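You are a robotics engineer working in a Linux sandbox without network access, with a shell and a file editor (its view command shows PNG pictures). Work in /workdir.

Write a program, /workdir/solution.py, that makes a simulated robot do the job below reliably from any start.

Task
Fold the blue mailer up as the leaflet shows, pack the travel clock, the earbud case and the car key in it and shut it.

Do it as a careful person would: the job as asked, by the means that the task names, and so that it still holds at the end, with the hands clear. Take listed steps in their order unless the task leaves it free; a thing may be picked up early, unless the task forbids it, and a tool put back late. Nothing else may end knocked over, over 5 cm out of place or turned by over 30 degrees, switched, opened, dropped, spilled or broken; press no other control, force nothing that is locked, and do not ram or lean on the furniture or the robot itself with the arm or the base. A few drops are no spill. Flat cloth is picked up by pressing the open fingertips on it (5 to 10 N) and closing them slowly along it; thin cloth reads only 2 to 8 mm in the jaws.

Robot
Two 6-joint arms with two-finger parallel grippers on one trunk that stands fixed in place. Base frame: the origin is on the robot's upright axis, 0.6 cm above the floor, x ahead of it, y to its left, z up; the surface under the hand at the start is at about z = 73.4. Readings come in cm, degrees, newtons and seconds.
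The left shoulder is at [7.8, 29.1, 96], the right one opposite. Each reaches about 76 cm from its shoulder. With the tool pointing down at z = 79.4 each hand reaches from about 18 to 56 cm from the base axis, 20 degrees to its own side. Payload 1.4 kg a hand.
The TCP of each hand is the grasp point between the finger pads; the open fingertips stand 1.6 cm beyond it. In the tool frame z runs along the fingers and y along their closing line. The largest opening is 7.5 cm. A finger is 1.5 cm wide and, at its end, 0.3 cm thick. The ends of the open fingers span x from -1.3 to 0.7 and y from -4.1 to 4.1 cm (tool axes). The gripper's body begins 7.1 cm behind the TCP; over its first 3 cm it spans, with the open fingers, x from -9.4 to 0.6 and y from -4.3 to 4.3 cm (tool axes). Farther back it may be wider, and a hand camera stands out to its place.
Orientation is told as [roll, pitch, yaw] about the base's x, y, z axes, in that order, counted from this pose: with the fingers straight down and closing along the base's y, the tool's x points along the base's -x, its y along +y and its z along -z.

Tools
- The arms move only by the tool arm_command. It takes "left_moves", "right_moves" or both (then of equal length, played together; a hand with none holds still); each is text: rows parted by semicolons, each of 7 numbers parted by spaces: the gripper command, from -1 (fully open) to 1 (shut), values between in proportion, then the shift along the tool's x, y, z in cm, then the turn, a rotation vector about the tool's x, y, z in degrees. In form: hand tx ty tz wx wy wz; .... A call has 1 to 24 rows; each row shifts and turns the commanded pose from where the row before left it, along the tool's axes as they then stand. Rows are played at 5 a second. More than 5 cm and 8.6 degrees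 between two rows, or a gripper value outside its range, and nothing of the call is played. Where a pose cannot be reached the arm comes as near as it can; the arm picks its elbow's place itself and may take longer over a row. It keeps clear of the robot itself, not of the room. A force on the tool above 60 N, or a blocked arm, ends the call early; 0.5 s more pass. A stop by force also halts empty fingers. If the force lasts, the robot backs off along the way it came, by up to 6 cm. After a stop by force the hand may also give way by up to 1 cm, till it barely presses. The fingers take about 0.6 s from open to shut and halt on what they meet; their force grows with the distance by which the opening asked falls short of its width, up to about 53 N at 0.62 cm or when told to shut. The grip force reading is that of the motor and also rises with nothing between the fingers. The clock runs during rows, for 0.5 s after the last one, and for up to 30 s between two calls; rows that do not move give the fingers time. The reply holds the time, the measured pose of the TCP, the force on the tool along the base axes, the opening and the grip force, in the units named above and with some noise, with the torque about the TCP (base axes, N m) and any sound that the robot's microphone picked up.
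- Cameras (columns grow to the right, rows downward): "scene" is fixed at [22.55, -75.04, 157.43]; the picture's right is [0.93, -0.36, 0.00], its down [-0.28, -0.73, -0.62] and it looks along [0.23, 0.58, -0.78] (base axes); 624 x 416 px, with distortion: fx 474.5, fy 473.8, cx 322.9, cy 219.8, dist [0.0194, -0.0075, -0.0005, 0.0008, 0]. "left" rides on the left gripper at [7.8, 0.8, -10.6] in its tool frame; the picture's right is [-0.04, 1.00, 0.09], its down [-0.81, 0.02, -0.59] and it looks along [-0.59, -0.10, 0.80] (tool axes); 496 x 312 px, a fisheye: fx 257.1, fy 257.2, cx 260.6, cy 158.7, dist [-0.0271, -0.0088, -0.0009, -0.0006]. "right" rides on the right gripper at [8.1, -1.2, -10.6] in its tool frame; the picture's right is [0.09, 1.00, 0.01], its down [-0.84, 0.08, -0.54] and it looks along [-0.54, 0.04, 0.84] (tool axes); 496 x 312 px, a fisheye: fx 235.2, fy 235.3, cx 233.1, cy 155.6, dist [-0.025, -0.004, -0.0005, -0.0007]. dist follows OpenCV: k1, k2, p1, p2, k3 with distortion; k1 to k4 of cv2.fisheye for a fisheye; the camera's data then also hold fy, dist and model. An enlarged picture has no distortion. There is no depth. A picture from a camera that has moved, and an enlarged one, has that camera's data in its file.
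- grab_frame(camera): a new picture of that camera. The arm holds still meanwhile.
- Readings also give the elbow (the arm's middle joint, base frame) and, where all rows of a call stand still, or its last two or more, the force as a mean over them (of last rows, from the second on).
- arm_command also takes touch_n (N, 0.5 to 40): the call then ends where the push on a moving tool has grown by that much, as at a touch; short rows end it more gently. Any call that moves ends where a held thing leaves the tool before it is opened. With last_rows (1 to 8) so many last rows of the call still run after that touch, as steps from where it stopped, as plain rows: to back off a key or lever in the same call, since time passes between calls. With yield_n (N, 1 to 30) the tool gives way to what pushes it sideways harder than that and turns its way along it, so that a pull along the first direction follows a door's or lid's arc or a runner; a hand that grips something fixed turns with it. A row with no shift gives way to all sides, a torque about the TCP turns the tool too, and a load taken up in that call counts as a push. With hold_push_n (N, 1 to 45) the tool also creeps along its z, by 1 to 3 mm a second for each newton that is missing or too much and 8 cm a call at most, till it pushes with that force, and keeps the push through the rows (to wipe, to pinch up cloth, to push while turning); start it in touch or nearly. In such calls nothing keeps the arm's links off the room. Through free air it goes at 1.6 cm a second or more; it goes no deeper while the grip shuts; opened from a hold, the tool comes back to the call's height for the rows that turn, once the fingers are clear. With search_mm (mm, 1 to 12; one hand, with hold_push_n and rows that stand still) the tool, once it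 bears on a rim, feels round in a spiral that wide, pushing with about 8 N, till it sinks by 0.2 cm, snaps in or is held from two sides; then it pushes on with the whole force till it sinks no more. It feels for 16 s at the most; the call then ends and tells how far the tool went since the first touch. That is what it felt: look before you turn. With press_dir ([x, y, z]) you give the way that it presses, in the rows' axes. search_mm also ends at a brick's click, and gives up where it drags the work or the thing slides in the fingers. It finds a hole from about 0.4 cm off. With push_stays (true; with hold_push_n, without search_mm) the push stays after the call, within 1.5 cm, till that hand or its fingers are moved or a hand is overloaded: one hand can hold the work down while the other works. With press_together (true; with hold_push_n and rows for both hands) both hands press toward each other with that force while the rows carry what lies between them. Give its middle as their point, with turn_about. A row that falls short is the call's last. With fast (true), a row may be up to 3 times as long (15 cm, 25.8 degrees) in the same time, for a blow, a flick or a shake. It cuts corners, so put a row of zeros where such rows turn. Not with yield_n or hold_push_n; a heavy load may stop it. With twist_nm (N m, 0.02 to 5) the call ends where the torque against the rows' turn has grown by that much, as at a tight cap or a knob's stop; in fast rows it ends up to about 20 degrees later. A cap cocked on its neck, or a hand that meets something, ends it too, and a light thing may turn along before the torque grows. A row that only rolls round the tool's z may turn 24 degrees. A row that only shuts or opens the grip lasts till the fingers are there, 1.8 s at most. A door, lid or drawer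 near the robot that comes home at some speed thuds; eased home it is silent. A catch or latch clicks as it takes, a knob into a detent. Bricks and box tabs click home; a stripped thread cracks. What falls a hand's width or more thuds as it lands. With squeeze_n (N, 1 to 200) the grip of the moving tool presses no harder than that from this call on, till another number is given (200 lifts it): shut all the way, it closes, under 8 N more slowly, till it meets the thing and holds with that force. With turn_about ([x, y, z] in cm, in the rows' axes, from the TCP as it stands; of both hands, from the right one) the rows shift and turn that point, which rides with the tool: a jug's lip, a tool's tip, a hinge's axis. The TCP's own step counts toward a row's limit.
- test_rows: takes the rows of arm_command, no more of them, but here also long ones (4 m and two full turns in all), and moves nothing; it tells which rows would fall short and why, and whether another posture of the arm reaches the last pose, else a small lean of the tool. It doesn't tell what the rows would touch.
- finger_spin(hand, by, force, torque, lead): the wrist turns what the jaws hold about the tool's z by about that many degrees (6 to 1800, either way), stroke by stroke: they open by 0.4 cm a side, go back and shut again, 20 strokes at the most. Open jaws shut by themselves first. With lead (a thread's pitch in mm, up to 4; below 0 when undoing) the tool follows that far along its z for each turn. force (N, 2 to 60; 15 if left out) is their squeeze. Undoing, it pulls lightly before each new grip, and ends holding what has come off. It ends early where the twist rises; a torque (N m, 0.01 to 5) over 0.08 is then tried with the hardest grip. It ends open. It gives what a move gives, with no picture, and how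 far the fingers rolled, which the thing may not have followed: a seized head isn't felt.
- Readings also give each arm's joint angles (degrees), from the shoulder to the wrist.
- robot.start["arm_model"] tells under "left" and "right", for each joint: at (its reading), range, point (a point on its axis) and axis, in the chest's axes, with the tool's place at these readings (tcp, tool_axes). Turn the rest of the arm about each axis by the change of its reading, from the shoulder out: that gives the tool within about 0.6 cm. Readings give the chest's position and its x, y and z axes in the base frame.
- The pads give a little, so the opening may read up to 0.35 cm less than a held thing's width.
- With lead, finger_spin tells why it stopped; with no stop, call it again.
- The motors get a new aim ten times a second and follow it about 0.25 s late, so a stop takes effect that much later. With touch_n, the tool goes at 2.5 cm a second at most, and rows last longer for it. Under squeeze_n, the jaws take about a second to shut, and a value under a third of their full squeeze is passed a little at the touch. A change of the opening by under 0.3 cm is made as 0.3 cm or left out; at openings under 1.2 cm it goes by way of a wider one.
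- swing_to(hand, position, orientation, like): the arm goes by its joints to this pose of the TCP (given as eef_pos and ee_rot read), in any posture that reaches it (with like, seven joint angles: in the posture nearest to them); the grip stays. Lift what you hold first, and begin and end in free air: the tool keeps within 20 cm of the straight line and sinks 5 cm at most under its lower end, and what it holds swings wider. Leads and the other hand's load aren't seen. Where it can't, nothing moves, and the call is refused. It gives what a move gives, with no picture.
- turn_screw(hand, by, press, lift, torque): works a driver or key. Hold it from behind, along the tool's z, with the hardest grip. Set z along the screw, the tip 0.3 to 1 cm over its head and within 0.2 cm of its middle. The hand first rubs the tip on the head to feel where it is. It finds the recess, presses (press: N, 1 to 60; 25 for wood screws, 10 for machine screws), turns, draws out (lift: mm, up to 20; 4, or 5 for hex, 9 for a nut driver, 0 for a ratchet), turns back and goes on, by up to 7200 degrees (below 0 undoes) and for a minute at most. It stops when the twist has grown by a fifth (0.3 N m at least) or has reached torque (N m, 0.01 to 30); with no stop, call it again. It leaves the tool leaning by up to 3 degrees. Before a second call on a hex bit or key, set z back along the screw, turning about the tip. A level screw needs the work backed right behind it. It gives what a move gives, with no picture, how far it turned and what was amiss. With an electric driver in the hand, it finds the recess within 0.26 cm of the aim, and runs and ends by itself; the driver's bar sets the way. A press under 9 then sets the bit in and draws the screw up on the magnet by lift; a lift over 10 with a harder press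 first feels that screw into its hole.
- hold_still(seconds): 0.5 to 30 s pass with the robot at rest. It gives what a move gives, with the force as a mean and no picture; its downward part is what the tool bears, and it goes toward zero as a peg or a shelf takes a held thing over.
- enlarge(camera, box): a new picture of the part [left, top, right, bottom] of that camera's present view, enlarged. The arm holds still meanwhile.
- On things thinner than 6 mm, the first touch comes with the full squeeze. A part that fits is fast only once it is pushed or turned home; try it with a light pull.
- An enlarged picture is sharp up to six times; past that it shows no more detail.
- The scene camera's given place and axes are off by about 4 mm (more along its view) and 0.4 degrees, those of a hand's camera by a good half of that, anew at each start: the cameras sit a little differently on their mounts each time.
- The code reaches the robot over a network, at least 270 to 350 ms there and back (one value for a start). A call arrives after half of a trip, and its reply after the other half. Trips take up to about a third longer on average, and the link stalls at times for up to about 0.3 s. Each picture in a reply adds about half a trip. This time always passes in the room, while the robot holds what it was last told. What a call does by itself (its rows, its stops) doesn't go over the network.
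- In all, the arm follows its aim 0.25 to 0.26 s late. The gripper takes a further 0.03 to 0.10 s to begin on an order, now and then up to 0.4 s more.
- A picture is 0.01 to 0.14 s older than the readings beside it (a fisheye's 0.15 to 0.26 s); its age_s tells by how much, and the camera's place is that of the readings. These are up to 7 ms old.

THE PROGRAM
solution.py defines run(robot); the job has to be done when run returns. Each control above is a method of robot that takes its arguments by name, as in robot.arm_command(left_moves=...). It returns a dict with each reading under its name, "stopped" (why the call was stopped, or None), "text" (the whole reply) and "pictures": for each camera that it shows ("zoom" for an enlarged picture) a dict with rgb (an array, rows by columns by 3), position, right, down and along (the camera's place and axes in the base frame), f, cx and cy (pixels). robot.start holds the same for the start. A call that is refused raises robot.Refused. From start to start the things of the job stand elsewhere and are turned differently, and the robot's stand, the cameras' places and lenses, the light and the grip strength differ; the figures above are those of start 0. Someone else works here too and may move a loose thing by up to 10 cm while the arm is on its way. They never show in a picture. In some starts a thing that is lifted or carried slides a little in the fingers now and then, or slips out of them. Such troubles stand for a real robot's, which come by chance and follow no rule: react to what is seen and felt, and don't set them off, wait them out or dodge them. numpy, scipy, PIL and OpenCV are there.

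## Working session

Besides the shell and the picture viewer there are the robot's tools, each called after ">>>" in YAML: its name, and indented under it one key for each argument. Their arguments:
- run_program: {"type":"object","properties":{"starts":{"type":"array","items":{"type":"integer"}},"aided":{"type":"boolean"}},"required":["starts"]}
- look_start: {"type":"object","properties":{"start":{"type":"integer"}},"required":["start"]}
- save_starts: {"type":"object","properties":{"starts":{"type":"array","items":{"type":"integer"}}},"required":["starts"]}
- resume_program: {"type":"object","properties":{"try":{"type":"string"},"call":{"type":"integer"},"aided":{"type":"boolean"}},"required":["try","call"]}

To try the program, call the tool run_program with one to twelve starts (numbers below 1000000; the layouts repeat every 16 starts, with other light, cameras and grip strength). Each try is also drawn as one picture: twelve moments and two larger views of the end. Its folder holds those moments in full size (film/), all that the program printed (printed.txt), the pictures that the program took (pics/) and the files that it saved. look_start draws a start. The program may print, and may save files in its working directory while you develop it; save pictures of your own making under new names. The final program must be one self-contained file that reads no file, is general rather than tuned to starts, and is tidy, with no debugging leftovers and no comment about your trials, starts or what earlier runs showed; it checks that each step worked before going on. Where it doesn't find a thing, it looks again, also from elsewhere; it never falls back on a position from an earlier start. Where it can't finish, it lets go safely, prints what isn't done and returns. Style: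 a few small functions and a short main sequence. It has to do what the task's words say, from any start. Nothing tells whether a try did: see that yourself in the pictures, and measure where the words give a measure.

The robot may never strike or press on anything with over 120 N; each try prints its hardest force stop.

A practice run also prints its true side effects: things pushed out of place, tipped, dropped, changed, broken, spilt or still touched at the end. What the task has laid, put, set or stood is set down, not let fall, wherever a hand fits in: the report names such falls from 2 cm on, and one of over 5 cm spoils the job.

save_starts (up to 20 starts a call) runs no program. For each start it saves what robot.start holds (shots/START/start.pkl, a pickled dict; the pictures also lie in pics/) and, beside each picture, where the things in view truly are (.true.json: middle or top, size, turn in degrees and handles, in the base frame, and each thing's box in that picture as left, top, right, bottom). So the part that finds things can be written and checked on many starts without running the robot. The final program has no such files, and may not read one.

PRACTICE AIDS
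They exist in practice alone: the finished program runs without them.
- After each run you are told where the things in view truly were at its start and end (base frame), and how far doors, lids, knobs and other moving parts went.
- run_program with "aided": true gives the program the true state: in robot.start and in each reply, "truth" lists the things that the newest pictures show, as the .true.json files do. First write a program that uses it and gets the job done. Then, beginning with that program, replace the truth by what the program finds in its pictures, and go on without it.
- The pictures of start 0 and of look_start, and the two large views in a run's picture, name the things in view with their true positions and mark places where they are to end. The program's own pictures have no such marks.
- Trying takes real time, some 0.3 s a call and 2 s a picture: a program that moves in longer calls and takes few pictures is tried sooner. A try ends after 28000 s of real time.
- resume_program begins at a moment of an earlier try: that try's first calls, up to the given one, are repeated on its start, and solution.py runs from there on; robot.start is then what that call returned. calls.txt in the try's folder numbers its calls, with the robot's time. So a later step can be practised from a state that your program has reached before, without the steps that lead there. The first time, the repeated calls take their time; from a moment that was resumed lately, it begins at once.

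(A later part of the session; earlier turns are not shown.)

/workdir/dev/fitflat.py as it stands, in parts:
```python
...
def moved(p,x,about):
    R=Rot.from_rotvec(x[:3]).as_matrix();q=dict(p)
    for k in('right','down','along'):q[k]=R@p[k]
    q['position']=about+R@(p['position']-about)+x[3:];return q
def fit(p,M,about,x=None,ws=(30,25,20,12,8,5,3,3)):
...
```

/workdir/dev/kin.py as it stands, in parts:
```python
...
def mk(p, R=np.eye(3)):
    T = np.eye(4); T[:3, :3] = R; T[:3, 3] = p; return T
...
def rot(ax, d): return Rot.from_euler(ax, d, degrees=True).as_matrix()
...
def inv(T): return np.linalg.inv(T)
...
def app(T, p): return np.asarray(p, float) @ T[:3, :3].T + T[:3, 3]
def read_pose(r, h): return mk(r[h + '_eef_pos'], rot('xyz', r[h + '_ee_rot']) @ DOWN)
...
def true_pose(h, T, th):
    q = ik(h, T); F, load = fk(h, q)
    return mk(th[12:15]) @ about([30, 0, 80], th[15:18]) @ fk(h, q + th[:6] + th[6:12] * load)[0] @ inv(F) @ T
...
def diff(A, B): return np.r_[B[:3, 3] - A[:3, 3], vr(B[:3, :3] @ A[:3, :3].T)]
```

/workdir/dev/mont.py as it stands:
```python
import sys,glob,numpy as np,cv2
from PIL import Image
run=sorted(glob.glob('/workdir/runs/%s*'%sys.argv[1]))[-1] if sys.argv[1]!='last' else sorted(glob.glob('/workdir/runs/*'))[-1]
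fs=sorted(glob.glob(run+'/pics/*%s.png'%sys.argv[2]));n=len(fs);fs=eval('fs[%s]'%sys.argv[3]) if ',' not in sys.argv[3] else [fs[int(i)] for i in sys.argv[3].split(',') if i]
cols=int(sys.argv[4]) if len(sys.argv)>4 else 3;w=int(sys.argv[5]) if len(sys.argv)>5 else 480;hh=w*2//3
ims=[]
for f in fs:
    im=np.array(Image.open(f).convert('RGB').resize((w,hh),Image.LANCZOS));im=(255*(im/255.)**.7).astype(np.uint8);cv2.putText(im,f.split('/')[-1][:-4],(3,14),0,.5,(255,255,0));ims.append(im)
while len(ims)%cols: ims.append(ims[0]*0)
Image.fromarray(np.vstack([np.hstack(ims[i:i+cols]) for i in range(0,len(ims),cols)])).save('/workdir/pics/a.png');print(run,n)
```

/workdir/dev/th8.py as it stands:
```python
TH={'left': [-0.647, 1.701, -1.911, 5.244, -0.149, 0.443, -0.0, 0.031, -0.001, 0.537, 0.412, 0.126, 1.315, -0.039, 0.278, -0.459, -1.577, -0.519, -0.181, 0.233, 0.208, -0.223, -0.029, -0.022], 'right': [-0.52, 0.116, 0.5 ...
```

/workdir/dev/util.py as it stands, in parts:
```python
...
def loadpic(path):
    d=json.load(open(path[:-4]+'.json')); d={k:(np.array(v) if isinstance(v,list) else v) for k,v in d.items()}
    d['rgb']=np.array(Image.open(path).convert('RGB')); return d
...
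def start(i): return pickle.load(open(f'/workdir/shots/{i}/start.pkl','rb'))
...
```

>>> resume_program:
  try: "021_start8"
  call: 21
  aided: true

```text
start 8: the program ran to its end; ended at 168 s after 92 calls; force stops 0; side effects: none; picture: runs/022_start8/film.png
truly, at the start (base frame, cm): blue mailer middle [40.1, 9.6, 73.5], turned -112.0 degrees; travel clock middle [52.6, 41.3, 74.2], turned -87.0 degrees; blue mailer inside top [40.5, 9.4, 73.7], turned -112.0 degrees; earbud case middle [25.8, 42.6, 74.5], turned -94.0 degrees; car key middle [44.0, -30.2, 74.2], turned -148.0 degrees; blue mailer left front ear middle [36.5, 24.2, 73.5], turned to -0.0 degrees (shut 90.0, open 0.0); blue mailer left wall top middle [46.4, 24.8, 73.5], turned to 0.0 degrees (shut 90.0, open 0.0); blue mailer left inner wall middle [47.7, 28.0, 73.5], turned to 0.0 degrees (shut 90.0, open 0.0); blue mailer left outer wall middle [45.1, 21.6, 73.5], turned to -0.0 degrees (shut 90.0, open 0.0); blue mailer front wall middle [31.8, 13.0, 73.5], turned to 0.0 degrees (shut 90.0, open 0.0); blue mailer left back ear middle [53.0, 17.4, 73.5], turned to 0.0 degrees (shut 90.0, open 0.0); blue mailer right inner wall middle [32.6, -8.9, 73.5], turned to 0.0 degrees (shut 90.0, open 0.0); blue mailer right front ear middle [27.3, 1.7, 73.5], turned to -0.0 degrees (shut 90.0, open 0.0); blue mailer back wall middle [48.5, 6.1, 73.5], turned to -0.0 degrees (shut 90.0, open 0.0); blue mailer right wall top middle [33.9, -5.7, 73.5], turned to 0.0 degrees (shut 90.0, open 0.0); blue mailer right outer wall middle [35.2, -2.5, 73.5], turned to -0.0 degrees (shut 90.0, open 0.0)
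truly, at the end (base frame, cm): blue mailer middle [38.9, 4.6, 73.5], turned -178.0 degrees; travel clock middle [52.6, 41.3, 74.2], turned -87.0 degrees; blue mailer inside top [39.0, 4.2, 73.7], turned -178.0 degrees; earbud case middle [25.8, 42.6, 74.5], turned -94.0 degrees; car key middle [44.0, -30.2, 74.2], turned -148.0 degrees; blue mailer tuck flap middle [39.8, -21.9, 73.5], turned to 0.0 degrees (shut 90.0, open 0.0); blue mailer lid middle [39.5, -13.4, 73.5], turned to -0.0 degrees (shut 90.0, open 0.0); blue mailer right lid wing middle [28.5, -13.8, 73.5], turned to 0.3 degrees (shut 90.0, open 0.0); blue mailer left lid wing middle [50.5, -13.1, 73.5], turned to 0.1 degrees (shut 90.0, open 0.0); blue mailer back wall middle [39.2, -4.5, 73.5], turned to 0.0 degrees (shut 90.0, open 0.0); blue mailer right back ear middle [27.1, -4.7, 73.5], turned to 0.1 degrees (shut 90.0, open 0.0); blue mailer left back ear middle [51.3, -3.9, 73.5], turned to 0.1 degrees (shut 90.0, open 0.0); blue mailer right front ear middle [26.5, 13.1, 73.5], turned to 0.0 degrees (shut 90.0, open 0.0); blue mailer front wall middle [38.6, 13.6, 73.5], turned to 0.0 degrees (shut 90.0, open 0.0); blue mailer right outer wall middle [25.9, 4.2, 73.5], turned to 0.0 degrees (shut 90.0, open 0.0); blue mailer left outer wall middle [51.9, 5.0, 73.5], turned to 0.2 degrees (shut 90.0, open 0.0)
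truly, parts that move: blue mailer left front ear turns from 90 (shut) to 0 (open) degrees: -0 at the start, -0 to -0 on the way, 0 at the end; blue mailer left wall top turns from 90 (shut) to 0 (open) degrees: 0 at the start, -0.4 to 5.6 on the way, 1.3 at the end; blue mailer left inner wall turns from 90 (shut) to 0 (open) degrees: 0 at the start, 0 to 109.5 on the way, 61.5 at the end; blue mailer left outer wall turns from 90 (shut) to 0 (open) degrees: -0 at the start, -0.1 to 0.9 on the way, 0.2 at the end; blue mailer front wall turns from 90 (shut) to 0 (open) degrees: 0 at the start, 0 to 0 on the way, 0 at the end; blue mailer left back ear turns from 90 (shut) to 0 (open) degrees: 0 at the start, 0 to 0.1 on the way, 0.1 at the end; blue mailer right inner wall turns from 90 (shut) to 0 (open) degrees: 0 at the start, 0 to 0 on the way, 0 at the end; blue mailer right front ear turns from 90 (shut) to 0 (open) degrees: -0 at the start, -0 to -0 on the way, 0 at the end
LOOK start [39.08  4.2 ] 73.5 -177.6 tilt 0 
0.7 -5 [2.5, 1.2, 33.1] -1.13 6.62 0.1 6.27 0.1 | 6.24 0.1 [0.1]
LOOK  [39.06  4.4 ] 73.5 -177.7 tilt 0 
0.7 -3.5 [1.0, 0.9, 29.9] -1.1 6.59 0.1 6.24 0.0 | 6.24 0.0 [0.1]
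LOOK  [39.06  4.4 ] 73.5 -177.7 tilt 0 
0.7 -2 [1.5, 2.5, 30.7] -1.03 6.62 0.1 6.3 0.1 | 6.27 0.1 [0.1]
LOOK  [39.04  4.4 ] 73.5 -177.7 tilt 0 
0.7 -0.5 [2.3, -0.9, 29.6] -0.31 6.82 9.5 6.5 8.3 | 6.46 6.3 [10.2]
LOOK  [39.   4.4] 73.5 -177.8 tilt 0 
0.7 1 [1.6, 4.9, 30.5] -0.99 6.62 0.0 6.27 0.0 | 6.27 0.0 [0.1]
LOOK  [39.    4.42] 73.5 -178.0 tilt 0 
1.3 -5 [1.7, 1.3, 43.8] -1.5 6.56 0.2 6.21 0.0 | 6.18 0.0 [0.1]
LOOK  [38.98  4.48] 73.5 -178.0 tilt 0 
1.3 -3.5 [1.5, 2.4, 38.6] -1.33 6.59 0.0 6.24 0.1 | 6.21 0.0 [1.6]
LOOK  [38.98  4.5 ] 73.5 -178.2 tilt 0 
1.3 -2 [0.8, 3.1, 38.5] -1.3 6.62 0.1 6.27 0.1 | 6.24 0.0 [1.5]
LOOK  [38.98  4.6 ] 73.5 -178.2 tilt 0 
1.3 -0.5 [1.9, 4.1, 40.0] -1.36 6.66 0.1 6.3 0.1 | 6.27 0.0 [0.1]
LOOK  [38.94  4.6 ] 73.5 -178.3 tilt 0 
1.3 1 [1.9, 5.0, 40.2] -1.26 6.72 4.3 6.46 6.9 | 6.24 0.0 [0.1]
LOOK  [38.92  4.6 ] 73.5 -178.2 tilt 0
```

```bash
cd /workdir && python3 dev/mont.py 022 right -10: 5 310; cd dev; python3 - <<'E'
from fitflat import *
from kin import *
exec(open('th8.py').read())
np.set_printoptions(suppress=True,precision=2)
s=start(8);c=s['pictures']['right'];C=lambda c:mk(c['position'],np.c_[c['right'],c['down'],c['along']]);mount=inv(read_pose(s,'right'))@C(c)
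for f,(y,yaw) in zip(sorted(glob.glob('../runs/022*/pics/*right.png'))[-10:],[(4.4,-177.7)]*4+[(4.42,-178),(4.48,-178),(4.5,-178.2),(4.6,-178.2),(4.6,-178.3),(4.6,-178.2)]):
    p=loadpic(f);M=mk([39.,y,73.5],rot('z',yaw));T=C(p)@inv(mount);x,n,rms,_,sd=fit(p,M,T[:3,3]);W=C(moved(p,x,T[:3,3]))@inv(mount)
    P=true_pose('right',T,np.array(TH['right']));print(n,'%.2f'%rms,diff(P,W),'tips',app(inv(M)@W,[[-.3,3.15,1.6],[-.3,-3.15,1.6]]).ravel(),np.degrees(sd[:3])*.3)
E
```

```text
/workdir/runs/022_start8 10
140 0.71 [ 0.31 -0.34  0.69  0.07  0.12 -0.77] tips [-0.26 23.5   0.51 -0.08 29.8   0.77] [0.04 0.21 0.07]
137 0.64 [ 0.46 -0.29  0.79  0.16  0.39 -0.76] tips [-0.03 23.24  0.55  0.16 29.52  0.97] [0.04 0.2  0.07]
132 0.66 [ 0.43 -0.28  0.8   0.08  0.37 -0.86] tips [-0.27 23.09  0.6  -0.07 29.36  1.15] [0.04 0.19 0.07]
120 1.46 [ 0.75 -0.26 -0.07  1.06 -1.31 -0.46] tips [-0.69 23.1  -0.25 -0.51 29.37  0.36] [0.07 0.27 0.13]
129 0.64 [ 0.48 -0.16  0.87  0.21 -0.2  -0.95] tips [-0.25 22.78  0.55 -0.06 29.03  1.36] [0.04 0.17 0.08]
131 0.83 [ 0.73 -0.28  1.13  0.28 -0.35 -0.93] tips [-0.32 23.27  0.54 -0.12 29.56  0.77] [0.04 0.22 0.07]
135 0.81 [ 0.66 -0.22  0.98  0.35 -0.76 -0.97] tips [-0.35 23.22  0.41 -0.16 29.5   0.82] [0.04 0.2  0.07]
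136 0.77 [ 0.67 -0.15  1.01  0.48 -0.36 -0.97] tips [-0.17 23.19  0.45  0.02 29.47  0.98] [0.04 0.2  0.07]
133 0.65 [ 0.64 -0.19  1.12  0.29 -0.51 -0.96] tips [-0.12 23.    0.54  0.06 29.26  1.27] [0.04 0.18 0.07]
128 0.56 [ 0.71 -0.13  1.08  0.36 -0.61 -0.85] tips [-0.2  22.71  0.52  0.   28.96  1.31] [0.04 0.16 0.07]
```

View /workdir/pics/a.png

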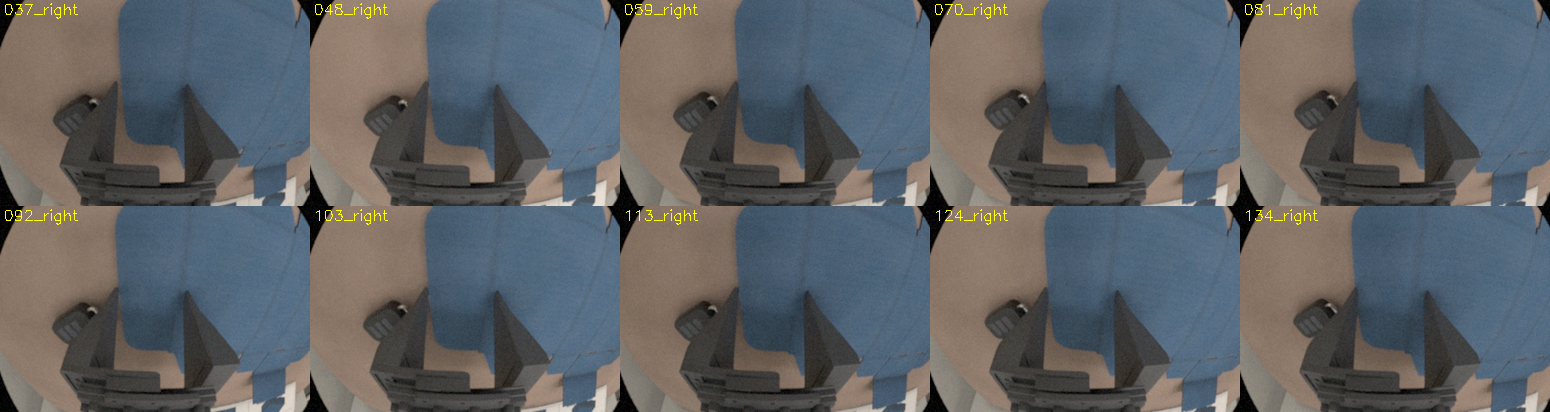

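>>> resume_program:
  try: "021_start8"
  call: 17
  aided: true

```text
start 8: the program crashed; ended at 99 s after 48 calls; force stops 1, the hardest at 60 N; side effects: the hand isn't clear of lp key; picture: runs/023_start8/film.png
truly, at the start (base frame, cm): blue mailer middle [40.1, 9.6, 73.5], turned -112.0 degrees; travel clock middle [52.6, 41.3, 74.2], turned -87.0 degrees; blue mailer inside top [40.5, 9.4, 73.7], turned -112.0 degrees; earbud case middle [25.8, 42.6, 74.5], turned -94.0 degrees; car key middle [44.0, -30.2, 74.2], turned -148.0 degrees; blue mailer left front ear middle [36.5, 24.2, 73.5], turned to -0.0 degrees (shut 90.0, open 0.0); blue mailer left wall top middle [46.4, 24.8, 73.5], turned to 0.0 degrees (shut 90.0, open 0.0); blue mailer left inner wall middle [47.7, 28.0, 73.5], turned to 0.0 degrees (shut 90.0, open 0.0); blue mailer left outer wall middle [45.1, 21.6, 73.5], turned to -0.0 degrees (shut 90.0, open 0.0); blue mailer front wall middle [31.8, 13.0, 73.5], turned to 0.0 degrees (shut 90.0, open 0.0); blue mailer left back ear middle [53.0, 17.4, 73.5], turned to 0.0 degrees (shut 90.0, open 0.0); blue mailer right inner wall middle [32.6, -8.9, 73.5], turned to 0.0 degrees (shut 90.0, open 0.0); blue mailer right front ear middle [27.3, 1.7, 73.5], turned to -0.0 degrees (shut 90.0, open 0.0); blue mailer back wall middle [48.5, 6.1, 73.5], turned to -0.0 degrees (shut 90.0, open 0.0); blue mailer right wall top middle [33.9, -5.7, 73.5], turned to 0.0 degrees (shut 90.0, open 0.0); blue mailer right outer wall middle [35.2, -2.5, 73.5], turned to -0.0 degrees (shut 90.0, open 0.0)
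truly, at the end (base frame, cm): blue mailer middle [39.0, 4.2, 73.5], turned -177.0 degrees; travel clock middle [52.6, 41.3, 74.2], turned -87.0 degrees; blue mailer inside top [39.0, 3.8, 73.7], turned -177.0 degrees; earbud case middle [25.8, 42.6, 74.5], turned -94.0 degrees; car key middle [44.0, -30.2, 74.2], turned -148.0 degrees; blue mailer tuck flap middle [40.2, -22.2, 73.5], turned to 0.0 degrees (shut 90.0, open 0.0); blue mailer lid middle [39.8, -13.7, 73.5], turned to 0.0 degrees (shut 90.0, open 0.0); blue mailer right lid wing middle [28.8, -14.3, 73.5], turned to 0.0 degrees (shut 90.0, open 0.0); blue mailer left lid wing middle [50.9, -13.2, 73.5], turned to 0.0 degrees (shut 90.0, open 0.0); blue mailer back wall middle [39.4, -4.8, 73.5], turned to -0.0 degrees (shut 90.0, open 0.0); blue mailer right back ear middle [27.3, -5.3, 73.5], turned to 0.0 degrees (shut 90.0, open 0.0); blue mailer left back ear middle [51.5, -4.1, 73.5], turned to 0.0 degrees (shut 90.0, open 0.0); blue mailer right front ear middle [26.4, 12.5, 73.5], turned to 0.0 degrees (shut 90.0, open 0.0); blue mailer front wall middle [38.5, 13.2, 73.5], turned to 0.0 degrees (shut 90.0, open 0.0); blue mailer right outer wall middle [26.0, 3.6, 73.5], turned to 0.0 degrees (shut 90.0, open 0.0); blue mailer left front ear middle [50.7, 13.7, 73.5], turned to 0.0 degrees (shut 90.0, open 0.0)
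truly, parts that move: blue mailer left front ear turns from 90 (shut) to 0 (open) degrees: -0 at the start, -0 to -0 on the way, 0 at the end; blue mailer left wall top turns from 90 (shut) to 0 (open) degrees: 0 at the start, -0.4 to 5.6 on the way, 1.3 at the end; blue mailer left inner wall turns from 90 (shut) to 0 (open) degrees: 0 at the start, 0 to 109.5 on the way, 61.5 at the end; blue mailer left outer wall turns from 90 (shut) to 0 (open) degrees: -0 at the start, -0.1 to 0.9 on the way, 0.4 at the end; blue mailer front wall turns from 90 (shut) to 0 (open) degrees: 0 at the start, 0 to 0 on the way, 0 at the end; blue mailer left back ear turns from 90 (shut) to 0 (open) degrees: 0 at the start, 0 to 0.1 on the way, 0 at the end; blue mailer right inner wall turns from 90 (shut) to 0 (open) degrees: 0 at the start, 0 to 0 on the way, 0 at the end; blue mailer right front ear turns from 90 (shut) to 0 (open) degrees: -0 at the start, -0 to -0 on the way, 0 at the end
LOOK start [39.   4.7] 73.5 -177.1 tilt 0 
0.7 -5 [1.7, 1.6, 16.3] -0.56 6.66 0.1 6.24 0.1 | 6.24 0.1 [0.0]
LOOK  [38.96  4.7 ] 73.5 -177.2 tilt 0 
0.7 -3.5 [-0.1, -0.2, 10.0] -0.39 6.69 0.1 6.34 2.1 | 6.27 0.0 [0.0]
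LOOK  [39.   4.5] 73.5 -177.1 tilt 0 
0.7 -2 [0.7, -2.7, 11.0] 0.43 6.62 0.1 6.43 4.1 | 6.4 2.7 [9.8]
LOOK  [38.96  4.3 ] 73.5 -177.2 tilt 0 
0.7 -0.5 [0.9, -1.3, 9.6] 0.3 6.78 4.5 6.43 7.4 | 6.4 6.2 [10.1]
LOOK  [38.98  4.24] 73.5 -177.3 tilt 0 
0.7 1 [0.7, -2.0, 17.8] 0.67 6.94 14.4 | 6.62 0.1 [0.0]
LOOK  [39.   4.2] 73.5 -177.1 tilt 0 
   !! stopped in row 3 (right hand): the force on the tool passed its limit at 60 N (the readings are from after the stop); the commanded pose is now the measured one []
Traceback (most recent call last):
  File "solution.py", line 185, in run
    r = x.go(l=k(z, t0, 7.5), wait=2); o = [press, t0, r['right_ft_force'], r['right_torque'][0]]
  File "solution.py", line 118, in go
    if 'out of reach' in r['text'] or 'passed its limit' in (r['stopped'] or ''): raise Exception('short')
                                                                                  ^^^^^^^^^^^^^^^^^^^^^^^^
Exception: short
```

```bash
cd /workdir && ls && ls dev runs && cat dev/kin.py dev/th8.py dev/mk.sh
```

```text
dev
pics
runs
shots
solution.py
start0
dev:
base0.py
e1.py
e2.py
exp.py
fitflat.py
h2.py
kin.py
mk.sh
mock.py
model.py
mont.py
ops.py
phys.py
sim.py
t.py
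th8.py
util.py

runs:
002_start3
003_start8
004_start8
005_start8
006_start8
007_start8
008_start8
009_start8
010_start8
011_start8
012_start8
013_start8
014_start8
015_start8
016_start8
017_start8
018_start8
019_start8
020_start1
020_start2
020_start5
020_start8
021_start8
022_start8
023_start8
import numpy as np, pickle, cv2
from scipy.spatial.transform import Rotation as Rot
from scipy.optimize import least_squares
HANDS = ('left', 'right')
DOWN = np.diag([-1., 1, -1])
MIR = np.diag([1., -1, 1, 1])
LO = np.array([-148, -88, 22, -88, 2, -118.]); HI = np.array([173, 118, 175, 88, 178, 118.])
def mk(p, R=np.eye(3)):
    T = np.eye(4); T[:3, :3] = R; T[:3, 3] = p; return T
def rv(w): return cv2.Rodrigues(np.radians(np.asarray(w, float)))[0]
def vr(R): return Rot.from_matrix(R).as_rotvec(degrees=True)
def rot(ax, d): return Rot.from_euler(ax, d, degrees=True).as_matrix()
def about(p, w):
    R = rv(w); return mk(p - R @ np.asarray(p, float), R)
def inv(T): return np.linalg.inv(T)
def unit(v): return np.asarray(v, float) / np.linalg.norm(v)
def app(T, p): return np.asarray(p, float) @ T[:3, :3].T + T[:3, 3]
def read_pose(r, h): return mk(r[h + '_eef_pos'], rot('xyz', r[h + '_ee_rot']) @ DOWN)
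def ik(h, T):
    if h == 'right': T = MIR @ T @ MIR
    x, z = T[:3, 0], T[:3, 2]
    w = T[:3, 3] - 16.63 * z - 4.39 * x - [6, 30, 96]
    a = np.arctan2(w[1], w[0]); out = np.array([np.cos(a), np.sin(a), 0]); side = np.array([-out[1], out[0], 0])
    pitch = np.arctan2(z @ out, z[2]) % (2 * np.pi)
    ax5 = -out * np.cos(pitch) + [0, 0, np.sin(pitch)]
    r, up = w @ out - 2 - 7.4 * np.sin(pitch), w[2] - 7.4 * np.cos(pitch)
    c = (r * r + up * up - 26.4 ** 2 - 25.22 ** 2) / (2 * 26.4 * 25.22)
    bend = np.arccos(np.clip(c, -1, 1)) - max(c - 1, 0)
    q2 = np.arctan2(r, up) - np.arctan2(25.22 * np.sin(bend), 26.4 + 25.22 * np.cos(bend)); q3 = bend + np.arctan2(6, 24.5)
    return np.degrees([-a, q2, q3, pitch - q2 - q3, np.arccos(np.clip(-z @ side, -1, 1)), np.arctan2(-ax5 @ T[:3, 1], -ax5 @ x)])
def margin(h, T):
    q = ik(h, T); return min((q - LO).min(), (HI - q).min())
REST = np.array([0, 0, 90, 90, 90, 0.])
AXES = np.array([[0, 0, -1], [0, 1, 0], [0, 1, 0], [0, 1, 0], [1, 0, 0], [0, 0, 1.]])
PIV = np.array([[6, 30, 96], [8, 30, 96], [8, 30, 122.4], [32.5, 30, 128.4], [32.5, 30, 121], [32.5, 30, 121]])
MASS = [(0, (6, 30, 96)), (1.4, (8, 30, 109)), (1., (20, 30, 127)), (.45, (35, 30, 122)), (.4, (32.5, 30, 118)), (.6, (32, 30, 113))]
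def fk(h, q):
    T = np.eye(4); ax = []; pv = []; cm = []
    for a, p, d, (m, c) in zip(AXES, PIV, q - REST, MASS):
        T = T @ about(p, a * d); ax.append(T[:3, :3] @ a); pv.append(app(T, p)); cm.append(m * np.r_[app(T, c), 1])
    cm = np.cumsum(np.array(cm)[::-1], 0)[::-1]; lever = cm[:, :3] - cm[:, 3:] * pv; ax = np.array(ax)
    load = .0981 * (lever[:, 0] * ax[:, 1] - lever[:, 1] * ax[:, 0])
    T = T @ mk([28.11, 30, 104.37], DOWN)
    return (MIR @ T @ MIR if h == 'right' else T), load
def true_pose(h, T, th):
    q = ik(h, T); F, load = fk(h, q)
    return mk(th[12:15]) @ about([30, 0, 80], th[15:18]) @ fk(h, q + th[:6] + th[6:12] * load)[0] @ inv(F) @ T
def interp(A, B, s): return mk(A[:3, 3] + s * (B[:3, 3] - A[:3, 3]), A[:3, :3] @ rv(s * vr(A[:3, :3].T @ B[:3, :3])))
def diff(A, B): return np.r_[B[:3, 3] - A[:3, 3], vr(B[:3, :3] @ A[:3, :3].T)]
TH={'left': [-0.647, 1.701, -1.911, 5.244, -0.149, 0.443, -0.0, 0.031, -0.001, 0.537, 0.412, 0.126, 1.315, -0.039, 0.278, -0.459, -1.577, -0.519, -0.181, 0.233, 0.208, -0.223, -0.029, -0.022], 'right': [-0.52, 0.116, 0.594, -2.825, -2.673, -0.147, -0.0, 0.095, -0.063, 0.259, 0.645, 0.315, -0.649, -0.223, 0.673, 0.312, -1.601, -0.366, -0.049, -0.13, -0.147, 0.005, -0.204, 0.008]}
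#!/bin/sh
cd /workdir; cat dev/kin.py dev/th8.py dev/h2.py dev/ops.py - > solution.py
```

```bash
cd /workdir && cat dev/h2.py dev/ops.py
```

```text
np.set_printoptions(suppress=True, linewidth=200, precision=2)
PIVOTS={'back wall':(0,5.9),'front wall':(0,-5.9),'left outer wall':(-9.83,0),'right outer wall':(9.83,0)}
SHORT={'front wall':'F','back wall':'B','lid':'lid','tuck flap':'flap'}
for n in('left','right'): SHORT.update({n+' front ear':n[0]+'fe',n+' back ear':n[0]+'be',n+' outer wall':n[0]+'o',n+' wall top':n[0]+'t',n+' inner wall':n[0]+'i',n+' lid wing':n[0]+'w'})
FLIP = np.diag([-1., 1, 1, 1])
def cs(a): return np.array([np.cos(np.radians(a)), np.sin(np.radians(a))])
def key(p, lean=(0, 0), head=-90, gap=0, finger=0, tip=(-.3, 1.6), held=None):
    R = rv([-lean[1], lean[0], 0]) @ rot('z', head + 180) @ DOWN
    return mk(p, R) @ mk([-tip[0], -finger * (gap if held is None else held) / 2, -tip[1]]), gap
class X:
    def __init__(s, robot, th=None):
        s.robot = robot; s.r = robot.start if 'left_eef_pos' in robot.start else robot.hold_still(seconds=.5)
        s.cmd = {h: read_pose(s.r, h) for h in HANDS}; s.gap = {h: float(np.clip(s.r[h + '_finger_gap'], 0, 7.5)) for h in HANDS}
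        s.th = {h: np.array(TH[h]) * (not hasattr(robot, 'frames') or not isinstance(robot.frames, list)) for h in HANDS}
        s.cam = robot.grab_frame(camera='scene')['pictures']['scene']; s.M = None; s.z = 73.5; s.flip = False; s.ang = {}
    def look(s, tag='', size=110, at=(0, 2, 4), cams=()):
        T = {}
        if s.M is None: rs = [s.robot.grab_frame(camera='scene')]
        else:
            c = s.cam; d = app(s.M, np.array(at) * [-1 if s.flip else 1, 1, 1]) - c['position']; x = c['cx'] + c['f'] * (d @ c['right']) / (d @ c['along']); y = c['cy'] + c['f'] * (d @ c['down']) / (d @ c['along'])
            rs = [s.robot.enlarge(camera='scene', box=[x - size, y - size / 1.5, x + size, y + size / 1.5])]
        rs += [s.robot.grab_frame(camera=s.hand(c)) for c in cams]
        for r in rs:
            for t in r['truth']: T[t['name']] = t
        if 'blue mailer' in T:
            m = T['blue mailer']; A = [(0, 0)]; B = [m['centre'][:2]]; yaw = m['yaw']
            for n, p in PIVOTS.items():
                if 'blue mailer ' + n in T: A.append(p); B.append(T['blue mailer ' + n]['pivot'][:2])
            A = np.array(A) @ [1, 1j]; B = np.array(B) @ [1, 1j]
            r = np.sum((B - B.mean()) * np.conj(A - A.mean())) + 40 * np.exp(1j * np.radians(yaw)); r /= abs(r); c = B.mean() - r * A.mean()
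            s.M = mk([c.real, c.imag, s.z], rot('z', np.degrees(np.angle(r))))
            print('LOOK', tag, s.M[:2, 3], m['centre'][2], '%.1f' % np.degrees(np.angle(r)), 'tilt', m['tilt'], end=' ')
        else: print('LOOK', tag, end=' ')
        s.T = T; ang = {SHORT[n[12:]]: t['now'] for n, t in T.items() if 'now' in t}
        ch = {k: v for k, v in sorted(ang.items()) if abs(v - s.ang.get(k, 0)) > .9}; s.ang.update(ch)
        print(' '.join('%s=%.0f' % kv for kv in ch.items()))
    def hand(s, c): return HANDS[(c[0] == 'r') != s.flip]
    def tocmd(s, h, W):
        C = W
        for _ in range(3): C = C @ inv(true_pose(h, C, s.th[h])) @ W
        return C
    def now(s, c):
        h = s.hand(c); T = inv(s.M) @ true_pose(h, read_pose(s.r, h), s.th[h]); return FLIP @ T @ MIR if s.flip else T
    def rows(s, h, path, step, turn, M):
        A, g0 = s.cmd[h], s.gap[h]; out = []
        for B, g in path:
            B = s.tocmd(h, M @ (FLIP @ B @ MIR if s.flip else B)); e = diff(A, B); n = max(1, int(np.ceil(max(np.linalg.norm(e[:3]) / step, np.linalg.norm(e[3:]) / turn))))
            out += [(interp(A, B, (k + 1) / n), g0 + (g - g0) * (k + 1) / n) for k in range(n)]; A, g0 = B, g
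        m = min((margin(h, T), i, ik(h, T).round().tolist()) for i, (T, _) in enumerate(out))
        if m[0] < 3: print('   margin', h, '%.1f' % m[0], m[1:], len(out))
        if m[0] < 0: raise Exception('unreachable')
        return out
    def go(s, l=None, r=None, step=3, turn=8, wait=0, say=None, M=None, **k):
        P = {s.hand(c): p for c, p in (('l', l), ('r', r)) if p is not None}
        R = {h: s.rows(h, p if isinstance(p, list) else [p], step, turn, s.M if M is None else M) for h, p in P.items()}
        n = max(map(len, R.values())) + wait
        for h in R: R[h] += [R[h][-1]] * (n - len(R[h]))
        for i in range(0, n, 24):
            a = {}
            for h in R:
                t = []
                for T, g in R[h][i:i + 24]:
                    D = inv(s.cmd[h]) @ T; t.append(' '.join('%.4f' % v for v in [np.clip(1 - g / 3.75, -1, 1), *D[:3, 3], *vr(D[:3, :3])])); s.cmd[h] = T; s.gap[h] = g
                a[h + '_moves'] = '; '.join(t)
            s.r = r = s.robot.arm_command(**a, **k)
            extra = [l for l in r['text'].split('\n') if l and not l.startswith(('clock', 'left_', 'right_', 'chest', 'left joints', 'right joints', 'stops so', 'stopped in'))]
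            if extra or r['stopped']: print('   !!', r['stopped'], extra)
            if 'out of reach' in r['text'] or 'passed its limit' in (r['stopped'] or ''): raise Exception('short')
            if r['stopped']:
                for h in R: s.cmd[h] = read_pose(r, h)
                break
        if say:
            for c in 'lr':
                h = s.hand(c)
                if h in R: print('  ', say, c, 'tip', app(s.now(c), [-.3, 0, 1.6]), 'lag', diff(s.cmd[h], read_pose(r, h)).round(1), 'F', r[h + '_ft_force'], 'gap', r[h + '_finger_gap'], r[h + '_grip_force'])
        return r
    def park(s, hands='lr'):
        s.go(**{c: key([24 if c == 'r' else -24, 0, 18], gap=s.gap[s.hand(c)]) for c in hands}, M=mk([32, 0, s.z], rot('z', -90)), step=4.5)
HINGE = {'F': (None, (0, -5.9), -90), 'B': (None, (0, 5.9), 90), 'lid': ('B', (0, 12.21), 90), 'flap': ('lid', (0, 23.67), 90)}
for n, m, o in (('l', -1, 180), ('r', 1, 0)):
    HINGE.update({n + 'fe': ('F', (9.48 * m, -9), o), n + 'be': ('B', (9.48 * m, 9), o), n + 'o': (None, (9.83 * m, 0), o), n + 't': (n + 'o', (16.12 * m, 0), o), n + 'i': (n + 't', (16.82 * m, 0), o), n + 'w': ('lid', (8.69 * m, 19), o)})
def fold(name, **ang):
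    if name is None: return np.eye(4)
    up, p, o = HINGE[name]; return fold(up, **ang) @ about([*p, 0], np.r_[cs(o - 90), 0] * ang.get(name, 0))
def on(T, k): return T @ k[0], k[1]
def take_inner(x, top=112, psi=12):
    lever(x, 'r', np.array([16.82, 0]), 0, 6.14, -90)
    f = x.ang['li' if x.flip else 'ri']
    grip = lambda f, r, gap, e: on(mk([16.82 + r * cs(f)[0], 0, r * cs(f)[1]], rot('y', 90 - e)), key([0, 0, 0], (0, -psi), -90, gap))
    x.go(r=[grip(40, 11, 3, 45), grip(f, 8, 2.5, 28), grip(f, 3.5, 1.8, 28), grip(f + 4, 3.5, 0, 28)], step=1.5, wait=3, say='grip'); x.look('grip')
    x.go(r=[grip(a, 3.5, 0, a) for a in np.linspace(28, top, 12)]); x.look('up')
    return grip
def carry(x, k, goal):
    m = FLIP if x.flip else np.eye(4)
    x.go(r=[on(m @ inv(x.M) @ interp(x.M, goal, s) @ m, k) for s in np.linspace(0, 1, 9)[1:]], step=1.5, turn=5, wait=1, say='carry'); x.M = goal; x.look('carried')
def lever(x, c, hinge, out, length, head, top=38, psi=0):
    """hinge: point on crease; out: direction angle of the flap"""
    d = cs(out); f = 1 if cs(head - 90) @ d < 0 else -1
    k = lambda z, a, gap: on(mk([*(hinge - .45 * d), z], rv(a * np.r_[cs(out - 90), 0])), key([0, 0, 0], psi * cs(head), head, gap, f, (.35 if psi else -.3, 1.6)))
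    x.go(**{c: [k(10, -2.3, 7.5), k(1, -2.3, 7.5)]}, wait=1)
    x.go(**{c: [k(-.6, -2.3, 7.5)] * 3 + [k(-.6, -2.3, g) for g in np.linspace(7.5, length, 4)[1:]]}, wait=3, say='close')
    x.go(**{c: k(-.9, top, length - .4)}, turn=3, say='lever'); x.look('lever')
    x.go(**{c: [k(-.8, top, length + 1)] * 3 + [k(1, top, length + 1), k(7, top / 2, length + 1)]}); x.look('rel')
def hold(x, c, p, lean, head):
    x.go(**{c: [key([*p, z], lean, head) for z in (9, 1, -1.2)]}, wait=1)
def back_wall(x, top=163):
    lever(x, 'l', np.array([0, 23.67]), 90, 5.76, 180)
    hold(x, 'r', (0, -4.5), (0, -52), 180)
    k = lambda v, z, a: key([0, v, z], a * cs(103), 193)
    f = x.ang['flap']
    def grip(b, f, r, gap, e): return key([0, *([5.9, 0] + 17.77 * cs(b) + r * cs(b + f))], (-8, 90 - e), 188, gap)
    x.go(l=[grip(10, f, 10, 3, 45), grip(0, f, 8, 2.5, 28), grip(0, f, 3.3, 1.8, 28), grip(0, f, 3.3, 0, 28)], step=1.5, wait=3, say='grip'); x.look('grip')
    for b0, b1 in ((0, 45), (45, 95)):
        x.go(l=[grip(b, max(f - b, 0), 3.3, 0, max(28, b - 10)) for b in np.linspace(b0, b1, 9)], step=2, say='up'); x.look(b1)
    x.go(l=[grip(b, 0, 3.3, 0, b - 5) for b in range(95, 49, -5)]); x.look('back')
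    x.go(l=[grip(50, 0, 3.3, 5, 50), grip(50, 0, 9, 5, 50)]); x.look('let go')
    x.go(l=[k(33, 10, 60), k(27, 5, 76), k(13, 4, 76)]); x.look('under')
    arc = lambda a: k(*([5.9, 0] + 5.3 * cs(a) + .4 * cs(a - 90)), np.interp(a, [45, 140], [76, 15]))
    x.go(l=[arc(a) for a in range(45, 91, 5)]); x.look(90)
    x.go(l=[arc(a) for a in range(95, 136, 5)]); x.look(135)
    x.go(r=[key([0, -4.5, 1], (0, -52), 180), key([0, -20, 2], (0, -52), 180)]); x.look('away')
    x.go(l=[arc(a) for a in np.linspace(135, top, 7)], wait=1, say='top'); x.look(top)
    x.go(l=[arc(a) for a in np.linspace(top, 75, 18)] + [k(14, 8, 45)]); x.look('B')
def first(x):
    x.flip = True; grip = take_inner(x, psi=30); carry(x, grip(112, 3.5, 0, 112), mk([38, 5, x.z], rot('z', -179.9)))
    x.go(r=[grip(100, 3.5, 7, 112), grip(95, 8, 7, 112), grip(115, 14, 7, 120)]); x.park(); x.look('placed')
    x.flip = True
```

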